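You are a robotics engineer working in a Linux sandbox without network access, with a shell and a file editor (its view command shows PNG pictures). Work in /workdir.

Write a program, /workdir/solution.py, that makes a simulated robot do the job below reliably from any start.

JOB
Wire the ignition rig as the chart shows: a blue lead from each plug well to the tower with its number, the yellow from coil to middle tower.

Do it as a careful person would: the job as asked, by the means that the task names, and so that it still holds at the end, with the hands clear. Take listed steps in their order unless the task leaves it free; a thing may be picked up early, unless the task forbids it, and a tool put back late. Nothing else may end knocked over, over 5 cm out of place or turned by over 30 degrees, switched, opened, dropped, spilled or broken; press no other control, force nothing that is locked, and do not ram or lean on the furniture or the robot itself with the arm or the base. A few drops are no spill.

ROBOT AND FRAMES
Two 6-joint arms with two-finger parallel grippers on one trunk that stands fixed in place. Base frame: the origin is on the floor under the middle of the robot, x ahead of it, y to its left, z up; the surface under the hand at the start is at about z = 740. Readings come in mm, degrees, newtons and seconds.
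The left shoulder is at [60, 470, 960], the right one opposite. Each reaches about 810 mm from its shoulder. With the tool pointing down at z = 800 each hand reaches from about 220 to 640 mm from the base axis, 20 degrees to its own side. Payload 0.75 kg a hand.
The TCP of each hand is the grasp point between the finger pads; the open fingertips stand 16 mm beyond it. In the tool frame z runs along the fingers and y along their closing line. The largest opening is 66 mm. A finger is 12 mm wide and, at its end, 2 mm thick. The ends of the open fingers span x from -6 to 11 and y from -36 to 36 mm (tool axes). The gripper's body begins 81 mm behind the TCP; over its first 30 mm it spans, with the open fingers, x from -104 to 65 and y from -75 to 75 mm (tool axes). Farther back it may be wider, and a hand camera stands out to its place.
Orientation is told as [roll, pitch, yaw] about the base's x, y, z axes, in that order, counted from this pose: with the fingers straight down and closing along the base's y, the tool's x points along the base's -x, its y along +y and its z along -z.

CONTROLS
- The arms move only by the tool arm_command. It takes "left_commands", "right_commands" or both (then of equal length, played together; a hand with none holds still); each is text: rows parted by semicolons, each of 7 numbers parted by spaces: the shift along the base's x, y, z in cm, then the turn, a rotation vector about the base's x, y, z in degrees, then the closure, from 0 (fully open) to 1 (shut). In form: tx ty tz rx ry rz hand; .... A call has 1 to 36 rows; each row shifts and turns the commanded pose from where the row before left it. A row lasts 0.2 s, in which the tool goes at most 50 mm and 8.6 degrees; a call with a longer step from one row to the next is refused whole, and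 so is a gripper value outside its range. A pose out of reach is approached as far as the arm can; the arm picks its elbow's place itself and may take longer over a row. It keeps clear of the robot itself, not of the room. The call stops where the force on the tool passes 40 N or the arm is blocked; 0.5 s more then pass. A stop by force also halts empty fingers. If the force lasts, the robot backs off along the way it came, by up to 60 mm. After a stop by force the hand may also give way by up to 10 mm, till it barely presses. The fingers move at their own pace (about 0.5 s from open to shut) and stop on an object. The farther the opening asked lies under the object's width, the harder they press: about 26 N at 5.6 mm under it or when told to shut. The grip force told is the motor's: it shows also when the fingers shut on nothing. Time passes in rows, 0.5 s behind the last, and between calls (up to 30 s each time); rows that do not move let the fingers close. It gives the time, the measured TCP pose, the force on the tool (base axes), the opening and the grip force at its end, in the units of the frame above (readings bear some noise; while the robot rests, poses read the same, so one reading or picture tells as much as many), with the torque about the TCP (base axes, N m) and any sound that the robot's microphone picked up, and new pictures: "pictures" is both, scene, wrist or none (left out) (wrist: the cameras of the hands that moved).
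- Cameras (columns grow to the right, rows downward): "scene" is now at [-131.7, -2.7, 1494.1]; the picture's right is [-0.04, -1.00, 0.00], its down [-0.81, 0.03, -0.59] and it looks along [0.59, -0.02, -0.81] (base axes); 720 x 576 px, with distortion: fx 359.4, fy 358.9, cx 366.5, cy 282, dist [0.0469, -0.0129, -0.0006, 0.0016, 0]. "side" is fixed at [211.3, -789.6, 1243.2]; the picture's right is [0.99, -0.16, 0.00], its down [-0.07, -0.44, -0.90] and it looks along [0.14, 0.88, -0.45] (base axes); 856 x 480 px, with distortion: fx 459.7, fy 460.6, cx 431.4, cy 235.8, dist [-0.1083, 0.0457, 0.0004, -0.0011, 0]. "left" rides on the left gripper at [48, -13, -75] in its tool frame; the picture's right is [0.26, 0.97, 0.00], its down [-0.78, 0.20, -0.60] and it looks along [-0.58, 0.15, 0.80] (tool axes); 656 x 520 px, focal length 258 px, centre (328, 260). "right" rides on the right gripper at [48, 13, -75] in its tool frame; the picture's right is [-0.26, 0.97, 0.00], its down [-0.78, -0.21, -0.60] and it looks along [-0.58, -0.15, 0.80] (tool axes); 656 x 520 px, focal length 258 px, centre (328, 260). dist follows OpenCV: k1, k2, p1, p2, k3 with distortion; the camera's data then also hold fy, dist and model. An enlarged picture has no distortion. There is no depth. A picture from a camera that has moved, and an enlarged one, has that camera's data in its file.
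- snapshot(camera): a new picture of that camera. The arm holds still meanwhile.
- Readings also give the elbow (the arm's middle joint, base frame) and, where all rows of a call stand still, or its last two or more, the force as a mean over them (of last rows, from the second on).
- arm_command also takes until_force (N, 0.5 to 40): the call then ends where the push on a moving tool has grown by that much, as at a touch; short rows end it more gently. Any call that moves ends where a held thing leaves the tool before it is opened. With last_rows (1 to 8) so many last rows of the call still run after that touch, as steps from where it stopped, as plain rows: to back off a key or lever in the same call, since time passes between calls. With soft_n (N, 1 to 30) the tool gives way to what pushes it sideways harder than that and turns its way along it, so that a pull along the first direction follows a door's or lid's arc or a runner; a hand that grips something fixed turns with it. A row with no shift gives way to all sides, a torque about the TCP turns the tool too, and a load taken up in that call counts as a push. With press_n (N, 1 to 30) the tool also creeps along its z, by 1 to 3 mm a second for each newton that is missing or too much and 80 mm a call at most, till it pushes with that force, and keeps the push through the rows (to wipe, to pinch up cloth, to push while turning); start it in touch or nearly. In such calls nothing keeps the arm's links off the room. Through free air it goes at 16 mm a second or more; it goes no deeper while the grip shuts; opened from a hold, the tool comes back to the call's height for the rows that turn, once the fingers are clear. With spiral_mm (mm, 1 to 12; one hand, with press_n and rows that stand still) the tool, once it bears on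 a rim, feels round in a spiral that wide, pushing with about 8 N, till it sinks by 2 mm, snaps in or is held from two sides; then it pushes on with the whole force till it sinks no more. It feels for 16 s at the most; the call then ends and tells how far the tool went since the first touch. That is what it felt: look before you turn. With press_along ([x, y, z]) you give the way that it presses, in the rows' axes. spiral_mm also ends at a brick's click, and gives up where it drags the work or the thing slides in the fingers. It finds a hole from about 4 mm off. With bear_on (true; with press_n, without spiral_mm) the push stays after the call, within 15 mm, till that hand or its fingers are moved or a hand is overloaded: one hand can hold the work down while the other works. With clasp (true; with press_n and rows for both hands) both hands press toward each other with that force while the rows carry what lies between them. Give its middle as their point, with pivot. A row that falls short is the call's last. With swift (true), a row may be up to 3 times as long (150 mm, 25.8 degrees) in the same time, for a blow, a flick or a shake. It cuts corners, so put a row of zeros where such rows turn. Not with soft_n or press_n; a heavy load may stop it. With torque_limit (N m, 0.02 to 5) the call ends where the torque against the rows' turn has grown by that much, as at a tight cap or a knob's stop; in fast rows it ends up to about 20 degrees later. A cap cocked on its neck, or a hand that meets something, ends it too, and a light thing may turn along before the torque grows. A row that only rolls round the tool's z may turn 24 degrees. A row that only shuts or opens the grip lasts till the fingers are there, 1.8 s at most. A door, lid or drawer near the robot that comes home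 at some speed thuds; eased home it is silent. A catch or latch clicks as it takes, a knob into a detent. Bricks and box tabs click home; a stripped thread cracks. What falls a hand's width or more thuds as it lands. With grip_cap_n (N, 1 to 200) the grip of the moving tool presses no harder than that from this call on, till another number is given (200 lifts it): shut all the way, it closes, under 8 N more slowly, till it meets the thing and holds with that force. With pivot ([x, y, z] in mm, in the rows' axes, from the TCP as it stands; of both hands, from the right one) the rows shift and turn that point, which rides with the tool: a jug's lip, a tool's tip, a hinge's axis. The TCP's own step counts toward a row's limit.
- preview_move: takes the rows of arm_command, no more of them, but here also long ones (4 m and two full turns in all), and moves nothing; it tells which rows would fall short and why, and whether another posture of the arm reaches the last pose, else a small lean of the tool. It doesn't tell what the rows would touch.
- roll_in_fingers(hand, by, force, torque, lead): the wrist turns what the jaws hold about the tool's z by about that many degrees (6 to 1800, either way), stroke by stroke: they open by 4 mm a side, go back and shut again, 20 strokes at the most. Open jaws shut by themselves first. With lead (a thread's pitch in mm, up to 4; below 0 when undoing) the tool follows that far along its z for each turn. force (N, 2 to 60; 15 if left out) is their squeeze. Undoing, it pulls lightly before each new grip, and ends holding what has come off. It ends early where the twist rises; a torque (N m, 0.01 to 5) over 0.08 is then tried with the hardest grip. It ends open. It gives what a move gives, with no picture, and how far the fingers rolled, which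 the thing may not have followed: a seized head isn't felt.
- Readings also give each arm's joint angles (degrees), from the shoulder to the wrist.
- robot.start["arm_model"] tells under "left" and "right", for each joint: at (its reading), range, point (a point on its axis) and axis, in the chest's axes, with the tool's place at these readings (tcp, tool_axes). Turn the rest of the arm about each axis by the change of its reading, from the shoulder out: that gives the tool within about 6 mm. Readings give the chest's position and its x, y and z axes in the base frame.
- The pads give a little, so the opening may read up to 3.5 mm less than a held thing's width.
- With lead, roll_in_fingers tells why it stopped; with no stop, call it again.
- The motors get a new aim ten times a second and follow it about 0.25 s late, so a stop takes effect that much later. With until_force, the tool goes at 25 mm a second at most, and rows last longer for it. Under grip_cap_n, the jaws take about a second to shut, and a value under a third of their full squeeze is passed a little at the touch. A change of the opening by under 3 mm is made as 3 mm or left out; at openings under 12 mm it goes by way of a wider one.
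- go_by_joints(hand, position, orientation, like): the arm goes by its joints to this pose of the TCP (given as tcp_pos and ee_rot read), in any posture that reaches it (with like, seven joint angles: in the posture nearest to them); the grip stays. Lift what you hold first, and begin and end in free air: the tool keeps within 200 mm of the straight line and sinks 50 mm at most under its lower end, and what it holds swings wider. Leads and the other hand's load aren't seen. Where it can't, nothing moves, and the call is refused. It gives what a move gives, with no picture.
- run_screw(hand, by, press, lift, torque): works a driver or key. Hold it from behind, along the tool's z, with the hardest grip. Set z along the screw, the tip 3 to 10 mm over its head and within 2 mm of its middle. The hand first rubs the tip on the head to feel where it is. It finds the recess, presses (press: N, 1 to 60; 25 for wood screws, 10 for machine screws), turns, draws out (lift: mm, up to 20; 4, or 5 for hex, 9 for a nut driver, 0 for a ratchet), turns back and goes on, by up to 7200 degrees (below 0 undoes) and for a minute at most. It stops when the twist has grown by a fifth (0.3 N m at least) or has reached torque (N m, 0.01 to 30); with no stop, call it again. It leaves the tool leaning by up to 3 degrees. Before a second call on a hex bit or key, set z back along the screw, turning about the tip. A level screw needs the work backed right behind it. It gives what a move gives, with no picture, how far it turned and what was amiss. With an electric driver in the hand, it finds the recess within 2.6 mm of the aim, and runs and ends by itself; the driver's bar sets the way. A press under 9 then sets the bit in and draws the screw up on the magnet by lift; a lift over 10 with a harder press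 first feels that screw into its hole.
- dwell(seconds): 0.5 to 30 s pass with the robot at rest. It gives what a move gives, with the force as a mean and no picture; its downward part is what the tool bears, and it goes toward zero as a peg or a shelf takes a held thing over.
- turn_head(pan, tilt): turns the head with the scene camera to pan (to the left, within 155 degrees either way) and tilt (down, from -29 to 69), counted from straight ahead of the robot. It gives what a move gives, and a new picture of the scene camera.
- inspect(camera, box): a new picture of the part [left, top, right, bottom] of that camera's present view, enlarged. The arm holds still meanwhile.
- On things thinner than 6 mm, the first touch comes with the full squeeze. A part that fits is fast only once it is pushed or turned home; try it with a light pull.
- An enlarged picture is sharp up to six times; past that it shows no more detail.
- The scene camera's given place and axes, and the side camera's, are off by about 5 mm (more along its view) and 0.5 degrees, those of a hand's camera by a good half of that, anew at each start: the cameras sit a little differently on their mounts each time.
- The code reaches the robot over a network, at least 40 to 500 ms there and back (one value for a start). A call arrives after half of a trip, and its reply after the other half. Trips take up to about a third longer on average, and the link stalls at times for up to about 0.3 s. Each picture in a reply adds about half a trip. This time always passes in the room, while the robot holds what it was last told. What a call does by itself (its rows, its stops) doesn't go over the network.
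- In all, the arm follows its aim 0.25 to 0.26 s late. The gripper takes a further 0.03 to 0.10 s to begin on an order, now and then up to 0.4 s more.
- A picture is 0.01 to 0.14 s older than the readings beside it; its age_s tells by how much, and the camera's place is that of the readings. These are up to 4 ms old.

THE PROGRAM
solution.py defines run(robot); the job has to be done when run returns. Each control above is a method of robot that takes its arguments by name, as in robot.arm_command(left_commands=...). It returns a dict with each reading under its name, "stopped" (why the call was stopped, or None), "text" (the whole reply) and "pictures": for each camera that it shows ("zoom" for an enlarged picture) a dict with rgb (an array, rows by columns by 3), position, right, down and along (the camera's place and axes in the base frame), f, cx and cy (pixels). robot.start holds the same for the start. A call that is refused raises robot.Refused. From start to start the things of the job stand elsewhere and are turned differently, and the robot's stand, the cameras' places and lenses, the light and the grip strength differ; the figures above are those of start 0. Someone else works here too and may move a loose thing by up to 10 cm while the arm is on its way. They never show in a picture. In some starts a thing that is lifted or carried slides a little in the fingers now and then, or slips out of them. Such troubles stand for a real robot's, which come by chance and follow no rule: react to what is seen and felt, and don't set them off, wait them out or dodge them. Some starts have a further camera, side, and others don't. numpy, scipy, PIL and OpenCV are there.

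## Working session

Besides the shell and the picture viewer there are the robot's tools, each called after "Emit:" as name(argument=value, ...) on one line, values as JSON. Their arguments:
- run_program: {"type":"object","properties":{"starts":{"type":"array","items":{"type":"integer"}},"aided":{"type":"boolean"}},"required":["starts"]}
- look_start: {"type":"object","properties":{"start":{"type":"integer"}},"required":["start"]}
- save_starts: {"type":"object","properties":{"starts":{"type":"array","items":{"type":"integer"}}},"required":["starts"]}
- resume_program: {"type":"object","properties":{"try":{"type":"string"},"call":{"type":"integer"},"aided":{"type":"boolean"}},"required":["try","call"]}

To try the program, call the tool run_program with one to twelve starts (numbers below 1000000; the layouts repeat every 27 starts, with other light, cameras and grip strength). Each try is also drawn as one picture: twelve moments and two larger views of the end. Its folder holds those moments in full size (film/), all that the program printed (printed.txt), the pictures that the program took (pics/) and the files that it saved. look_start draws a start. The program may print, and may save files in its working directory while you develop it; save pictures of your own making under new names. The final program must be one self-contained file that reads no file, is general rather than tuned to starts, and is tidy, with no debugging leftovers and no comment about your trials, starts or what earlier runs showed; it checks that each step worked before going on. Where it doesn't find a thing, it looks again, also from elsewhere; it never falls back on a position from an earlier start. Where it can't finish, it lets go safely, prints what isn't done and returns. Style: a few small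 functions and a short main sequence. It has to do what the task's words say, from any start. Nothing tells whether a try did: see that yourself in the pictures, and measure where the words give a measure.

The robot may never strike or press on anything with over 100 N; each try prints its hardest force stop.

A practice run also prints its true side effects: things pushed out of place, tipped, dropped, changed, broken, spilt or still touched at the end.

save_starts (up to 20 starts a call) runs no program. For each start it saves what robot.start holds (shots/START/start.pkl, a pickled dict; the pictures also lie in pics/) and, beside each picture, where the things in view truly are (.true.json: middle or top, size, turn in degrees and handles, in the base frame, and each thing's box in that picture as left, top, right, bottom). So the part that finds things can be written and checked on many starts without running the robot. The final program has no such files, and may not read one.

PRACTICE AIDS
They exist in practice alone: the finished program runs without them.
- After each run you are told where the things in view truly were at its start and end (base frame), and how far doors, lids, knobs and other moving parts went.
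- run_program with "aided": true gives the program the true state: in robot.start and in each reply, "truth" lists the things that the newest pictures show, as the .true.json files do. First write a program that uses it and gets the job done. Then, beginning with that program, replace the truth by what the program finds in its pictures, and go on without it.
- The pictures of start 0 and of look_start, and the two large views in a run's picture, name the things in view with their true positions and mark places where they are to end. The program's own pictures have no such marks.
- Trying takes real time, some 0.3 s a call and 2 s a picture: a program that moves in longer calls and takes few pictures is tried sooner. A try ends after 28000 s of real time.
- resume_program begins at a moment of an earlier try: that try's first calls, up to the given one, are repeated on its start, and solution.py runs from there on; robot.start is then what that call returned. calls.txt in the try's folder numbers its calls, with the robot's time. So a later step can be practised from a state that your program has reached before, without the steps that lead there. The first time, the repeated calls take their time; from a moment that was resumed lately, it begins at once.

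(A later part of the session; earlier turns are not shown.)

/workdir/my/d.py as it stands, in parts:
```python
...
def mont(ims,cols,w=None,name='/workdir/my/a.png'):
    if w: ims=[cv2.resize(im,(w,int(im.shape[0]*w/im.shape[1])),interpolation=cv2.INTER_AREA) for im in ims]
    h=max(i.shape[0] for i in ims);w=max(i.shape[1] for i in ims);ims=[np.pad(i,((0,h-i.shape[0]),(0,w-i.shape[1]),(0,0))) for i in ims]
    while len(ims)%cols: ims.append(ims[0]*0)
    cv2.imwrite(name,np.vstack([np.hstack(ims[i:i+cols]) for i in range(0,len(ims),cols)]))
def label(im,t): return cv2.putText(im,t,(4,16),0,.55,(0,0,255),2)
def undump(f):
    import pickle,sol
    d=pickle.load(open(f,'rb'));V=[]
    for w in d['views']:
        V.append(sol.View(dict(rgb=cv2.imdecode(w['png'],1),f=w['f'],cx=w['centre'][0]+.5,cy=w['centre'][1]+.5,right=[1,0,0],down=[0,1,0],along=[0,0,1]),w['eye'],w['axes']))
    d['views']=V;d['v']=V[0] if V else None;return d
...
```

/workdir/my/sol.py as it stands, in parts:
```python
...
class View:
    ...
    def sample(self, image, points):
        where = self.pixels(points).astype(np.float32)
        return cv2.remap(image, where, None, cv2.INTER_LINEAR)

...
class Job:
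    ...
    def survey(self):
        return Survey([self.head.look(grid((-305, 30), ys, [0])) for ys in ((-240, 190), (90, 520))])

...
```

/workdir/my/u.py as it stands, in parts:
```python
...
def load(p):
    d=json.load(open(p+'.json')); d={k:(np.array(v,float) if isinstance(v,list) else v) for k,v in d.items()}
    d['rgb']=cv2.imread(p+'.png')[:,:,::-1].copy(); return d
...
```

Emit:
run_program(starts=[11,0,3])

```text
start 11: the program crashed; ended at 389 s after 305 calls; force stops 0; side effects: none; picture: runs/018_start11/film.png
truly, at the start (base frame, mm): ignition lead middle [260.0, 69.0, 745.0]; plug boot middle [250.0, 324.0, 749.0], turned -174.0 degrees; tower boot middle [268.0, -180.0, 748.0], turned 1.0 degrees; ignition lead middle [290.0, -34.0, 745.0]; plug boot middle [296.0, 221.0, 749.0], turned -178.0 degrees; tower boot middle [284.0, -283.0, 748.0], turned -2.0 degrees; ignition lead middle [331.0, -23.0, 745.0]; plug boot middle [331.0, 232.0, 749.0], turned -176.0 degrees; tower boot middle [331.0, -273.0, 748.0], turned -1.0 degrees; ignition lead middle [378.0, 8.0, 745.0]; plug boot middle [373.0, 263.0, 749.0], turned -175.0 degrees; tower boot middle [383.0, -242.0, 748.0], turned 1.0 degrees; coil lead middle [436.0, 67.0, 745.0]; tower boot middle [440.0, 236.0, 748.0], turned -1.0 degrees; tower boot middle [432.0, -103.0, 748.0], turned 179.0 degrees; flange nut middle [385.0, 380.0, 746.0], turned -90.0 degrees
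truly, at the end (base frame, mm): ignition lead middle [260.0, 66.0, 745.0]; plug boot middle [251.0, 321.0, 750.0], turned -177.0 degrees; tower boot middle [269.0, -184.0, 748.0], turned 2.0 degrees; ignition lead middle [290.0, -34.0, 745.0]; plug boot middle [296.0, 221.0, 749.0], turned 179.0 degrees; tower boot middle [284.0, -283.0, 748.0], turned -1.0 degrees; ignition lead middle [352.0, -68.0, 774.0]; plug boot middle [486.0, 10.0, 802.0], turned 105.0 degrees; tower boot middle [480.0, -151.0, 791.0], turned -129.0 degrees; ignition lead middle [361.0, 26.0, 776.0]; plug boot middle [485.0, 150.0, 802.0], turned -90.0 degrees; tower boot middle [480.0, -99.0, 792.0], turned -124.0 degrees; coil lead middle [330.0, -180.0, 785.0]; tower boot middle [480.0, -125.0, 818.0], turned -89.0 degrees; tower boot middle [206.0, -287.0, 750.0], turned 144.0 degrees; flange nut middle [385.0, 430.0, 746.0], turned -90.0 degrees
Traceback (most recent call last):
  File "solution.py", line 957, in run
    job.wire_yellow()
    ~~~~~~~~~~~~~~~^^
  File "solution.py", line 944, in wire_yellow
    boot = max(self.survey().ends("yellow", "gray"), key=lambda boot: boot.place[1] * (1 if name != "coil" else -1))
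ValueError: max() iterable argument is empty

start 0: the program ran to its end; ended at 773 s after 531 calls; force stops 4, the hardest at 41 N; side effects: none; picture: runs/018_start0/film.png
truly, at the start (base frame, mm): ignition lead middle [224.0, -18.0, 745.0]; plug boot middle [223.0, 237.0, 749.0], turned -176.0 degrees; tower boot middle [225.0, -268.0, 748.0], turned 0.0 degrees; ignition lead middle [284.0, 75.0, 745.0]; plug boot middle [302.0, 330.0, 749.0], turned 180.0 degrees; tower boot middle [266.0, -174.0, 748.0], turned -5.0 degrees; ignition lead middle [296.0, -64.0, 745.0]; plug boot middle [316.0, 191.0, 749.0], turned 179.0 degrees; tower boot middle [277.0, -313.0, 748.0], turned -5.0 degrees; ignition lead middle [443.0, 66.0, 745.0]; plug boot middle [421.0, 320.0, 749.0], turned -173.0 degrees; tower boot middle [457.0, -183.0, 748.0], turned 158.0 degrees; coil lead middle [389.0, -48.0, 745.0]; tower boot middle [334.0, 112.0, 748.0], turned -159.0 degrees; tower boot middle [425.0, -213.0, 748.0], turned 9.0 degrees; flange nut middle [385.0, 380.0, 746.0], turned -90.0 degrees
truly, at the end (base frame, mm): ignition lead middle [357.0, -33.0, 816.0]; plug boot middle [485.0, 80.0, 803.0], turned -97.0 degrees; tower boot middle [480.0, -151.0, 844.0], turned -92.0 degrees; ignition lead middle [378.0, 58.0, 811.0]; plug boot middle [486.0, 220.0, 802.0], turned 88.0 degrees; tower boot middle [480.0, -98.0, 844.0], turned 81.0 degrees; ignition lead middle [384.0, -66.0, 797.0]; plug boot middle [486.0, 10.0, 802.0], turned -84.0 degrees; tower boot middle [480.0, -151.0, 791.0], turned -151.0 degrees; ignition lead middle [363.0, 25.0, 772.0]; plug boot middle [486.0, 150.0, 802.0], turned -88.0 degrees; tower boot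 middle [480.0, -99.0, 791.0], turned 96.0 degrees; coil lead middle [375.0, -21.0, 790.0]; tower boot middle [276.0, 110.0, 751.0], turned 46.0 degrees; tower boot middle [480.0, -126.0, 818.0], turned -88.0 degrees; flange nut middle [385.0, 430.0, 746.0], turned -90.0 degrees
['tower 1', 'tower 2', 'tower 3', 'tower 4', 'tower middle', 'well 1', 'well 2', 'well 3', 'well 4']

start 3: the program crashed; ended at 71 s after 50 calls; force stops 0; side effects: ign lead4 a is still touched; picture: runs/018_start3/film.png
truly, at the start (base frame, mm): ignition lead middle [234.0, -16.0, 745.0]; plug boot middle [232.0, 239.0, 749.0], turned -176.0 degrees; tower boot middle [236.0, -265.0, 748.0], turned 0.0 degrees; ignition lead middle [290.0, 10.0, 745.0]; plug boot middle [288.0, 265.0, 749.0], turned -176.0 degrees; tower boot middle [291.0, -239.0, 748.0], turned 0.0 degrees; ignition lead middle [336.0, -2.0, 745.0]; plug boot middle [337.0, 253.0, 749.0], turned -176.0 degrees; tower boot middle [335.0, -251.0, 748.0], turned -1.0 degrees; ignition lead middle [386.0, -31.0, 745.0]; plug boot middle [387.0, 224.0, 749.0], turned -177.0 degrees; tower boot middle [384.0, -280.0, 748.0], turned -1.0 degrees; coil lead middle [460.0, -93.0, 745.0]; tower boot middle [454.0, 76.0, 748.0], turned 2.0 degrees; tower boot middle [466.0, -263.0, 748.0], turned -178.0 degrees; flange nut middle [385.0, 380.0, 746.0], turned -90.0 degrees
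truly, at the end (base frame, mm): ignition lead middle [234.0, -16.0, 745.0]; plug boot middle [232.0, 239.0, 749.0], turned -176.0 degrees; tower boot middle [236.0, -265.0, 748.0], turned 0.0 degrees; ignition lead middle [290.0, 10.0, 745.0]; plug boot middle [288.0, 265.0, 749.0], turned -176.0 degrees; tower boot middle [291.0, -239.0, 748.0], turned 0.0 degrees; ignition lead middle [336.0, -2.0, 745.0]; plug boot middle [337.0, 253.0, 749.0], turned -176.0 degrees; tower boot middle [335.0, -251.0, 748.0], turned -1.0 degrees; ignition lead middle [386.0, -31.0, 745.0]; plug boot middle [387.0, 224.0, 749.0], turned -177.0 degrees; tower boot middle [384.0, -280.0, 748.0], turned -1.0 degrees; coil lead middle [458.0, -94.0, 745.0]; tower boot middle [451.0, 75.0, 748.0], turned 1.0 degrees; tower boot middle [465.0, -263.0, 749.0], turned -178.0 degrees; flange nut middle [455.0, 380.0, 746.0], turned -90.0 degrees
Traceback (most recent call last):
  File "solution.py", line 954, in run
    job.stage_yellow()
    ~~~~~~~~~~~~~~~~^^
  File "solution.py", line 921, in stage_yellow
    if self.lift(boots):
       ~~~~~~~~~^^^^^^^
  File "solution.py", line 903, in lift
    if not take(arm, boot, self.plugged):
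           ~~~~^^^^^^^^^^^^^^^^^^^^^^^^^
  File "solution.py", line 718, in take
    hover = straddle(boot, axes, arm.opening, 0)[0] + 42 * Z, axes
            ~~~~~~~~^^^^^^^^^^^^^^^^^^^^^^^^^^^^
  File "solution.py", line 675, in straddle
    lowest = ((hand_points(opening) - (3, 0, 16)) @ axes[2]).min()
                                                    ~~~~^^^
TypeError: 'NoneType' object is not subscriptable
```

```bash
cd /workdir; for s in 11 0; do grep -v '^   \.\|^  pu\|^view\|^offsets\|^mount' runs/018_start$s/log.txt | cut -c1-170; echo; done
```

```text
head [ 498.2 -125.   740.7] [0.  0.  0.1] 0.46
stage [-222.  240.    0.] [-252.  -80.    0.] [8.] [16.]
take 12 left gray [-54.5 355.5   8.4] off [-1.6 -1.   0.1] yaw 89 q 0.35 [0.34, 0.2, -0.92]
held [ 1.7  0.  13.6] 9.90
take 13 right gray [-63.7  29.6  10.6] off [-3.8  2.4  2.2] yaw -91 q 0.39 [0.25, -0.21, -0.94]
held [ 2.5 -0.  12.6] 9.90
EVENT 93.6 {'right hand out of reach, approached as far as the arm can': "row 1 (row 1: the arm would meet the robot's body; short by 4.0 mm and 0.0 degrees)"}
doubts [[24.5, 26.5, 23.5, 4.7], [6.7, 17.4, 2.4, 23.2], [12.6, 2.2, 18.5, 18.0], [2.3, 9.8, 7.3, 19.9]]
take 15 left black [-121.7  375.9    9.4] off [-1.5 -1.6  0.9] yaw 91 q 0.43 [-0.01, 0.34, -0.94]
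held [1.9 0.  9.2] 11.20
take 16 right gray [-111.3 -111.9    8.6] off [-2.5  0.6  0.4] yaw -88 q 0.40 [0.01, -0.34, -0.94]
held [ 3.1 -0.  10.8] 9.90
sight 17 tower 2 held [ 3.2 -0.6  9.3] tilt 20 dtip [ 0.3 -0.6 -1.1] 0.39 socket [ 0.4  0.2 -0.5] 0.23 gap 15.50
SNAP 14 [13.9 -0.1  0.3]
sight 18 well 2 held [2.7 0.7 8.6] tilt 14 dtip [-0.3  0.7 -4.5] 0.35 socket [ 0.6  0.7 -0. ] 0.17 gap 17.30
sight 19 well 2 held [2.8 0.7 8.5] tilt 14 dtip [ 0.  -0.  -0.2] 0.34 socket [ 0.8  0.6 -0.4] 0.18 gap 17.30
SNAP 11 [24.2  0.9  0. ]
doubts [[24.4, 23.3, 4.6], [2.4, 5.5, 20.3], [4.1, 2.3, 23.1]]
take 21 left black [-163.9  344.4    9.2] off [-1.5 -1.9  0.7] yaw 90 q 0.44 [-0.0, 0.34, -0.94]
held [2.5 0.  9.1] 11.20
take 22 right gray [-163.7 -142.6    8.2] off [-2.2  1.1 -0.2] yaw -90 q 0.39 [0.0, -0.34, -0.94]
held [ 3.3 -0.  10.8] 9.90
sight 23 tower 4 held [ 3.8 -0.5  9.2] tilt 20 dtip [ 0.7 -0.8 -1.1] 0.37 socket [ 1.1 -0.2 -1.6] 0.20 gap 15.50
SNAP 11 [13.6 -0.   0.4]
sight 24 well 4 held [2.2 0.7 8.8] tilt 19 dtip [-0.3  1.1 -0.3] 0.35 socket [ 0. -0.  0.] 0.00 gap 17.50
sight 25 well 4 held [2.2 0.7 8.7] tilt 19 dtip [-0.1 -0.1 -0.5] 0.37 socket [0.9 1.2 0.2] 0.18 gap 17.50
SNAP 17 [24.7  1.4  0.9]
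take 27 right gray [-227.5  243.2   10.6] off [-6.9  1.5  2. ] yaw 85 q 0.28 [0.03, 0.34, -0.94]
held [ 7.3 -0.  16.2] 10.50
sight 28 tower middle held [ 6.  -0.5 13.8] tilt 23 dtip [-1.  -0.6 -1.6] 0.37 socket [ 0.2 -0.6 -1. ] 0.21 gap 15.30
SNAP 11 [14.4  0.7 -0.5]

head [ 488.3 -124.2  739.5] [0.  0.  0.6] 0.44
stage [-240.   239.2    0. ] [-180.   -80.8    0. ] [16.] [16.]
take 12 left gray [-157.5  232.8   10. ] off [-0.7  0.3  1.5] yaw 113 q 0.31 [-0.13, 0.31, -0.94]
held [6.3 0.  8.8] 10.50
take 13 right gray [-70.1 -83.9   8.9] off [-3.4  0.2  0.6] yaw -81 q 0.39 [0.12, -0.19, -0.97]
held [ 2.9  0.  11. ] 10.30
doubts [[4.4, 43.8, 32.0, 11.6], [16.3, 49.1, 24.6, 3.8], [30.3, 35.3, 4.3, 23.4], [44.1, 2.6, 32.3, 47.9]]
take 15 left black [-72.4 432.9  12.4] off [-1.5 -1.7  4.1] yaw 97 q 0.44 [-0.02, 0.21, -0.98]
held [ 3.3 -0.   8.3] 11.90
take 16 right gray [-40.  -52.4   9.9] off [-8.3  1.2  1.5] yaw -86 q 0.31 [0.43, -0.18, -0.89]
held [ 0.4 -0.  13.8] 10.50
sight 17 tower 2 held [ 1.7 -0.7 15. ] tilt 11 dtip [ 1.4 -1.   1.1] 0.37 socket [ 0.3 -0.3 -0.2] 0.22 gap 15.40
SNAP 17 [15.6 -1.  -0.4]
sight 18 well 2 held [3.7 0.4 7.8] tilt 11 dtip [ 0.3  0.5 -0.9] 0.34 socket [ 1.2 -0.7 -0.1] 0.16 gap 17.30
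SNAP 23 [25.9 -0.7  0.5]
doubts [[4.2, 32.2, 18.1], [30.3, 4.3, 23.4], [15.8, 24.4, 3.7]]
take 20 left black [-178.7  307.1   11.6] off [-1.1  1.6  3.1] yaw 86 q 0.45 [0.03, 0.34, -0.94]
held [ 4.  -0.   8.6] 12.20
take 21 right gray [-217.6 -183.4   10.2] off [-3.4  0.7  1.8] yaw -94 q 0.39 [-0.02, -0.34, -0.94]
held [4.6 0.  9.9] 10.50
sight 22 tower 4 held [ 5.3 -0.7  9. ] tilt 19 dtip [ 0.6 -0.9 -1.1] 0.37 socket [ 0.1 -0.7 -0.9] 0.21 gap 15.40
SNAP 14 [15.8 -0.3 -0.2]
sight 23 well 4 held [5.1 0.4 8.6] tilt 19 dtip [1.2 0.4 0. ] 0.35 socket [ 0.8 -0.9 -0.7] 0.17 gap 17.60
SNAP 20 [27.3 -0.8 -0.7]
take 25 right gray [-88.7 -15.9  11.4] off [-3.3  0.2  3.1] yaw -25 q 0.39 [0.31, -0.15, -0.94]
held [ 1.5 -0.  11.5] 10.50
EVENT 420.9 {'stopped': 'stopped in row 10 (right hand): the force on the tool passed its limit at 41 N (the readings are from after the stop); the commanded pose is now 
sight 26 tower middle held [ 2.5 -0.7 11.7] tilt 23 dtip [ 1.5 -0.8  1.3] 0.33 socket [ 0.3 -0.2 -0.2] 0.25 gap 15.40
sight 27 tower middle held [ 2.4 -0.8 11.9] tilt 23 dtip [-0.2 -0.   0.2] 0.33 socket [ 0.1 -0.2 -0.1] 0.25 gap 15.40
SNAP 14 [16.1 -0.3 -1. ]
EVENT 469.1 {'stopped': 'stopped in row 4 (right hand): the arm was blocked; the commanded pose is now the measured one'}
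EVENT 478.3 {'stopped': 'stopped in row 17 (right hand): the force on the tool passed its limit at 40 N (the readings are from after the stop); the commanded pose is now 
EVENT 480.1 {'stopped': 'stopped in row 6 (right hand): the force on the tool passed its limit at 40 N (the readings are from after the stop); the commanded pose is now t
EVENT 481.8 {'stopped': 'stopped in row 5 (right hand): the force on the tool passed its limit at 40 N (the readings are from after the stop); the commanded pose is now t
take 29 right gray [-172.3  230.8   13.5] off [13.2  8.4  5. ] yaw 162 q 0.11 None
EVENT 487.7 {'stopped': 'stopped in row 3 (right hand): the arm was blocked; the commanded pose is now the measured one'}
doubts [[3.5], [23.7]]
take 31 left black [-193.7  448.8   13.1] off [-0.9 -0.2  4.6] yaw 80 q 0.43 [0.06, 0.34, -0.94]
held [2.3 0.  9.8] 11.60
take 32 right gray [-227.2  -39.9    9.5] off [-2.  -1.6  1. ] yaw -89 q 0.37 [0.01, -0.34, -0.94]
held [ 3.7 -0.  11.3] 10.50
sight 33 tower 1 held [ 5.1 -0.7  9.1] tilt 20 dtip [ 1.8 -0.9 -1.1] 0.36 socket [ 0.1 -0.4  0. ] 0.28 gap 15.40
SNAP 20 [16.6 -0.5 -1.1]
sight 34 well 1 held [ 2.9  0.4 10.3] tilt 17 dtip [ 0.2  0.9 -1. ] 0.34 socket [ 1.4 -0.7 -0.2] 0.18 gap 17.30
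SNAP 17 [26.  -0.4  0.6]
doubts [[2.3]]
take 36 left black [-269.3  353.4   12.3] off [-0.3  1.2  3.7] yaw 95 q 0.41 [-0.19, 0.33, -0.93]
held [ 2.6  0.  11.2] 11.90
take 37 right gray [-271.1 -137.4   11.3] off [-3.5  1.   2.7] yaw -89 q 0.41 [-0.25, -0.21, -0.94]
held [ 2.8 -0.  12.4] 10.30
sight 38 tower 3 held [ 2.4 -0.7 12.2] tilt 12 dtip [-0.4 -0.8  0.1] 0.35 socket [ 0.5 -0.8 -0.2] 0.21 gap 15.40
SNAP 14 [15.8 -0.8 -0.6]
sight 39 well 3 held [ 2.9  0.4 11.2] tilt 19 dtip [0.4 0.5 0.3] 0.37 socket [ 1.1 -0.5 -1.1] 0.16 gap 17.30
SNAP 14 [26.2 -0.5  0.8]
```

View /workdir/runs/018_start0/film.png

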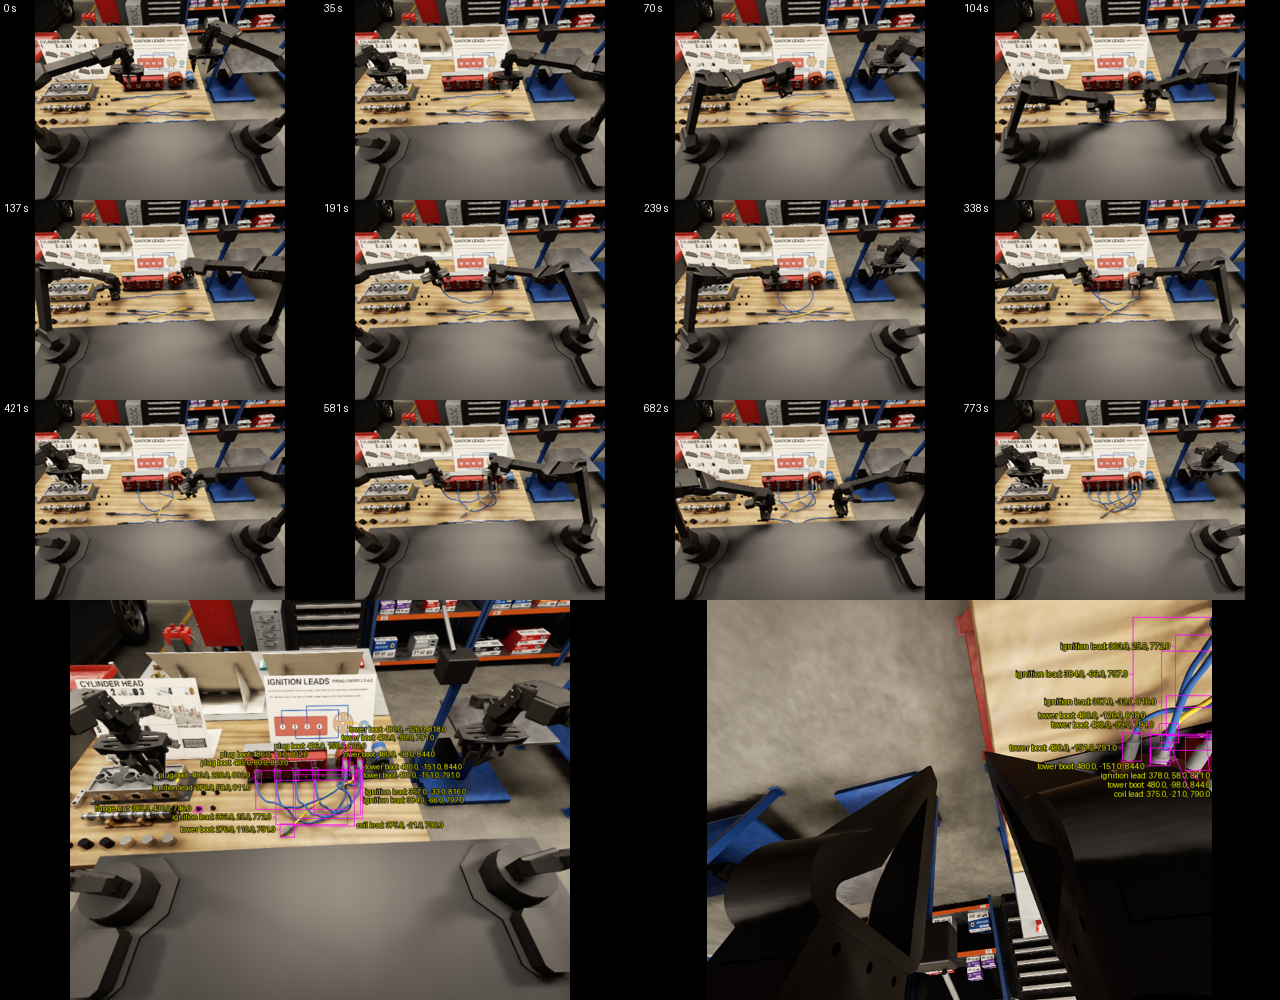

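```bash
cd /workdir && cat my/t11.py; cat > my/t15.py <<'E'
# ortho views of survey dumps with the stored boots
import sys;sys.path.insert(0,'/workdir/my')
from d import *;from sol import *
def ortho(f,s=1.0):
    d=undump(f);G=np.stack(np.meshgrid(np.arange(130,-330,-s),np.arange(540,-260,-s),[6.],indexing='ij'),-1)[:,:,0]
    im=np.zeros(G.shape)
    for v in d['views']:
        o=v.sample(v.rgb,G);m=v.sample(np.ones(v.rgb.shape[:2],np.float32),G)>.999;im[m]=o[m]
    im=(255*(im[:,:,::-1]/255)**.7).astype(np.uint8).copy()
    px=lambda p:(int((540-p[1])/s),int((130-p[0])/s))
    for b in d['boots']: cv2.arrowedLine(im,px(b['rear']),px(b['tip']),(0,255,0) if b['kind']=='gray' else (255,0,255),1,cv2.LINE_AA)
    return label(im,f.split('/')[-2]+' '+f.split('/')[-1][:3])
if __name__=='__main__':
    c=int(sys.argv[1]);mont([ortho(f,max(1,c*800/1900)) for f in sys.argv[2:]],c)
E
ls runs/018_start{0,11}/*survey.pkl; python3 my/t15.py 3 runs/018_start0/0{11,14,19,24,28}_survey.pkl runs/018_start11/0{14,20,26,29}_survey.pkl
```

```text
import sys;sys.path.insert(0,'my')
from d import *
import sol
from sol import *
import glob,time
sol.dump=lambda *a,**k:0
sol.log=lambda *a:print(*[('%.2f' % v if isinstance(v, (float, np.floating)) else v) for v in a]) if '-v' in sys.argv else None
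def ortho(views,S=None,courses=()):
    G=np.stack(np.meshgrid(np.arange(60,-330,-1.),np.arange(560,-260,-1.),[6.],indexing='ij'),-1)[:,:,0]
    im=np.zeros(G.shape,np.float32)
    for v in views:
        o=v.sample(v.rgb,G);im=np.where(o.sum(2,keepdims=True)>0,o,im)
    im=im[:,:,::-1].astype(np.uint8).copy();f=lambda p:(int(560-p[1]),int(60-p[0]))
    for b in S.boots if S else ():
        cv2.arrowedLine(im,f(b.rear),f(b.tip),(0,0,255) if b.kind=='black' else (0,255,0) if b.colour=='blue' else (255,0,255),1);cv2.putText(im,'%.2f'%b.quality,f(b.tip),0,.4,(255,255,255))
    for c in courses:
        for p in c: cv2.circle(im,f(p),1,(255,255,255),-1)
    return im
if __name__=='__main__':
  ims=[]
  for f in [a for a in sys.argv[1:] if a[0]!='-']:
    d=undump(f)
    if '/007_' in f:
        for v in d['views']: v.eye=v.eye+4*Z
    t=time.time();S=Survey(d['views']);t1=time.time()
    B=sorted(S.ends('blue','black'),key=lambda b:b.place[0]);Gr=sorted(S.ends('blue','gray'),key=lambda b:b.place[0])
    print(f,len(B),len(Gr),len(S.ends('yellow','gray')),np.array([S.doubts(b,Gr) for b in B]).round(1).tolist(),'%.1f %.1f'%(t1-t,time.time()-t1))
    ims.append(label(ortho(d['views'],S),f[5:]))
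    if '-m' in sys.argv: ims.append(cv2.resize((np.dstack([S.charts['blue']+S.charts['plain']*.5,S.charts['yellow']+S.charts['plain']*(.5-.4*S.charts['dark']),S.charts['yellow']+S.charts['plain']*.5]).clip(0,1)*255).astype(np.uint8)[::-1,::-1],None,fx=2,fy=2))
  mont(ims,2)
runs/018_start0/011_survey.pkl
runs/018_start0/014_survey.pkl
runs/018_start0/019_survey.pkl
runs/018_start0/024_survey.pkl
runs/018_start0/028_survey.pkl
runs/018_start0/030_survey.pkl
runs/018_start0/035_survey.pkl
runs/018_start0/040_survey.pkl
runs/018_start11/011_survey.pkl
runs/018_start11/014_survey.pkl
runs/018_start11/020_survey.pkl
runs/018_start11/026_survey.pkl
runs/018_start11/029_survey.pkl
```

View /workdir/my/a.png

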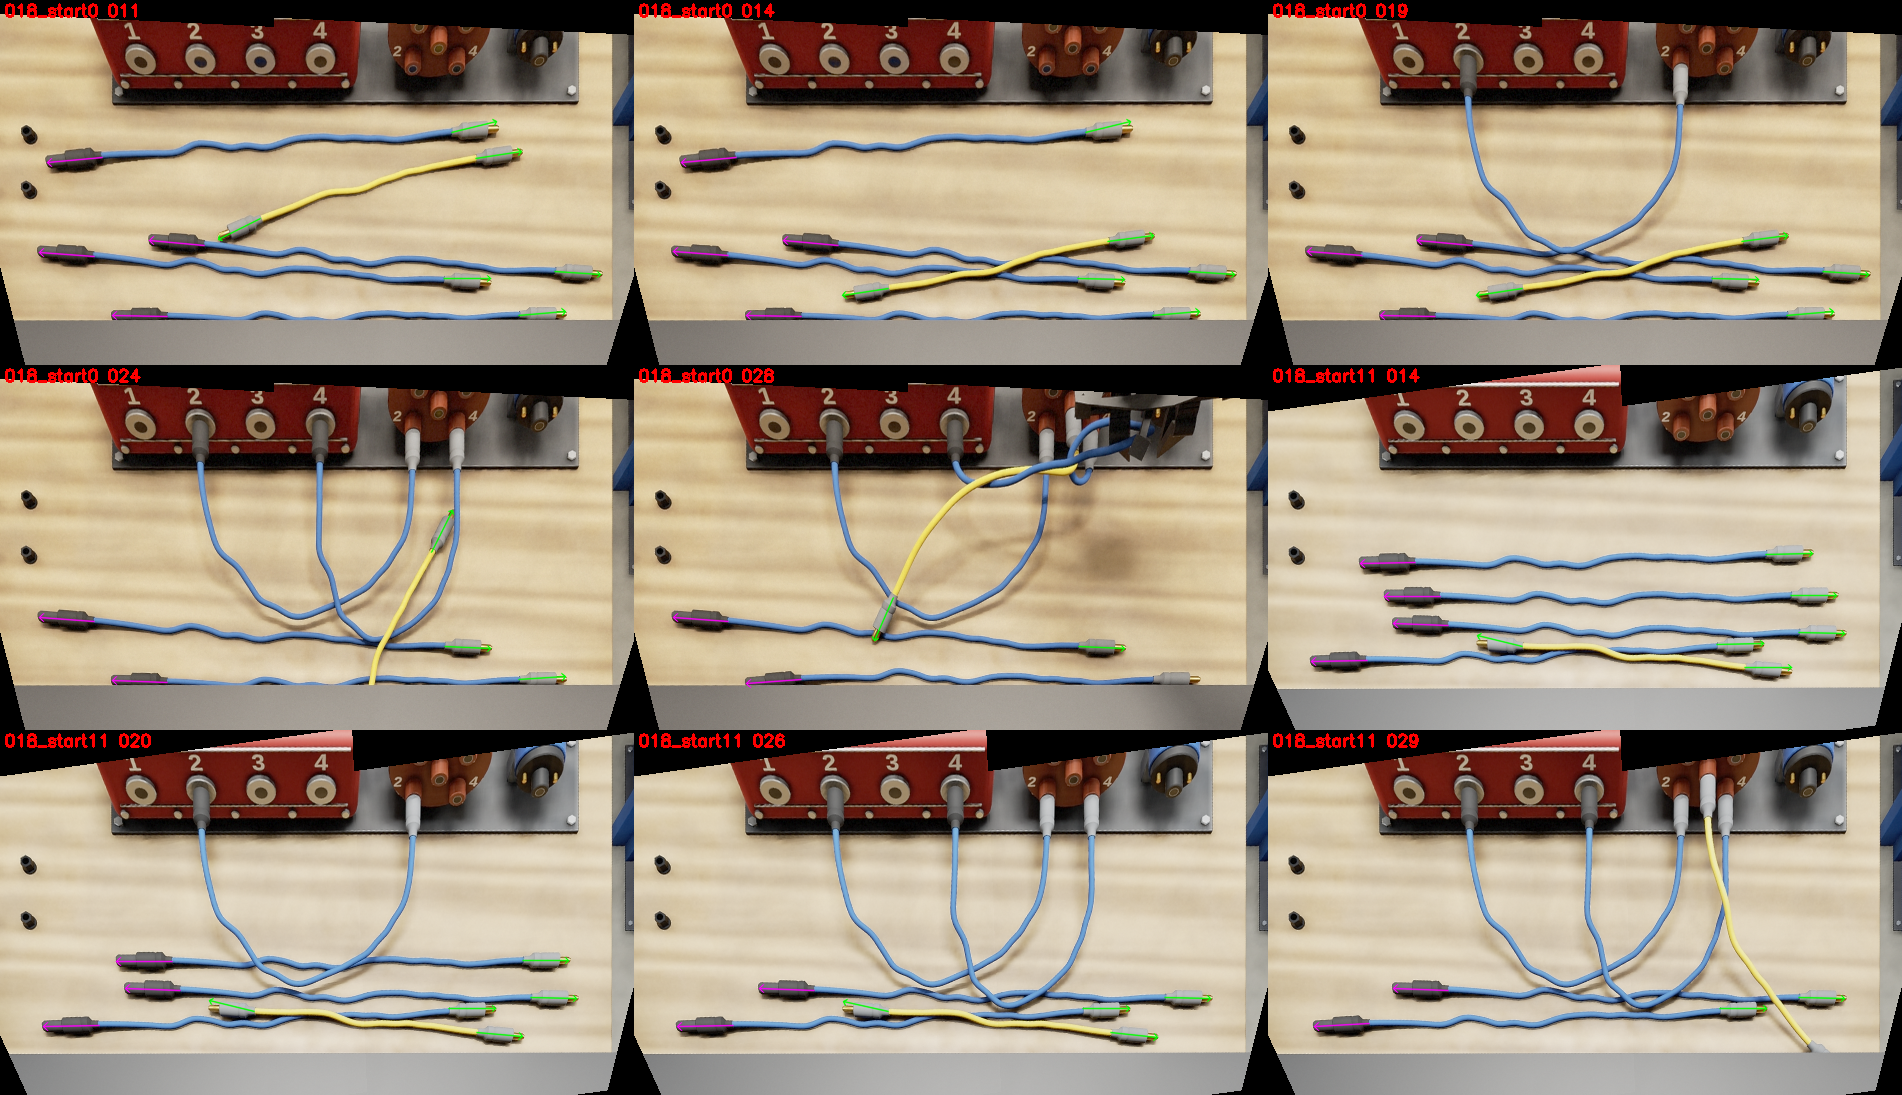

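```bash
cd /workdir
ls shots shots/1 shots/1/pics; python3 -c "
import json
d=json.load(open('shots/1/pics/'+[f for f in __import__('os').listdir('shots/1/pics') if 'scene' in f and 'true' in f][0]))
d=d if isinstance(d,list) else d.get('things',d)
for t in d[:3]: print(str(t)[:900])"
```

```text
shots:
0
1
10
11
12
13
2
3
4
5
6
7
8
9

shots/1:
pics
start.pkl

shots/1/pics:
000_left.json
000_left.png
000_left.true.json
000_right.json
000_right.png
000_right.true.json
000_scene.json
000_scene.png
000_scene.true.json
000_side.json
000_side.png
000_side.true.json
{'name': 'ignition lead', 'centre': [283.0, -52.0, 745.0], 'corners': [[275.0, 170.0, 749.0], [275.0, 170.0, 749.0], [292.0, -274.0, 748.0], [292.0, -274.0, 748.0]], 'top_z': 749.0, 'box': [322, 278, 472, 286]}
{'name': 'plug boot', 'centre': [273.0, 203.0, 749.0], 'size': [19.0, 19.0, 70.0], 'yaw': -174.0, 'tilt': 90, 'foot_top_z': [740.0, 759.0], 'box': [298, 276, 322, 282]}
{'name': 'tower boot', 'centre': [293.0, -301.0, 748.0], 'size': [17.0, 17.0, 59.0], 'yaw': 2.0, 'tilt': 90, 'foot_top_z': [740.0, 757.0], 'box': [472, 282, 493, 288]}
```

```bash
cd /workdir && cat > my/t16.py <<'E'
import sys,json;sys.path.insert(0,'/workdir/my')
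from d import *
ims=[]
for n in range(14):
    c=json.load(open(f'shots/{n}/pics/000_scene.json'));im=cv2.imread(f'shots/{n}/pics/000_scene.png')
    G=np.stack(np.meshgrid(np.arange(640,160,-1.7),np.arange(440,-400,-1.7),[746.],indexing='ij'),-1)[:,:,0]
    L=(G-c['position'])@np.array([c['right'],c['down'],c['along']]).T
    u=L[...,:2]/L[...,2:];r2=(u**2).sum(-1,keepdims=True);k=c['dist'];u=u*(1+k[0]*r2+k[1]*r2**2)*c['f']+[c['cx']-.5,c['cy']-.5]
    o=cv2.remap(im,u.astype(np.float32),None,cv2.INTER_CUBIC)
    ims.append(label(o,str(n)))
mont(ims,4)
E
python3 my/t16.py
```

```text
(no output)
```

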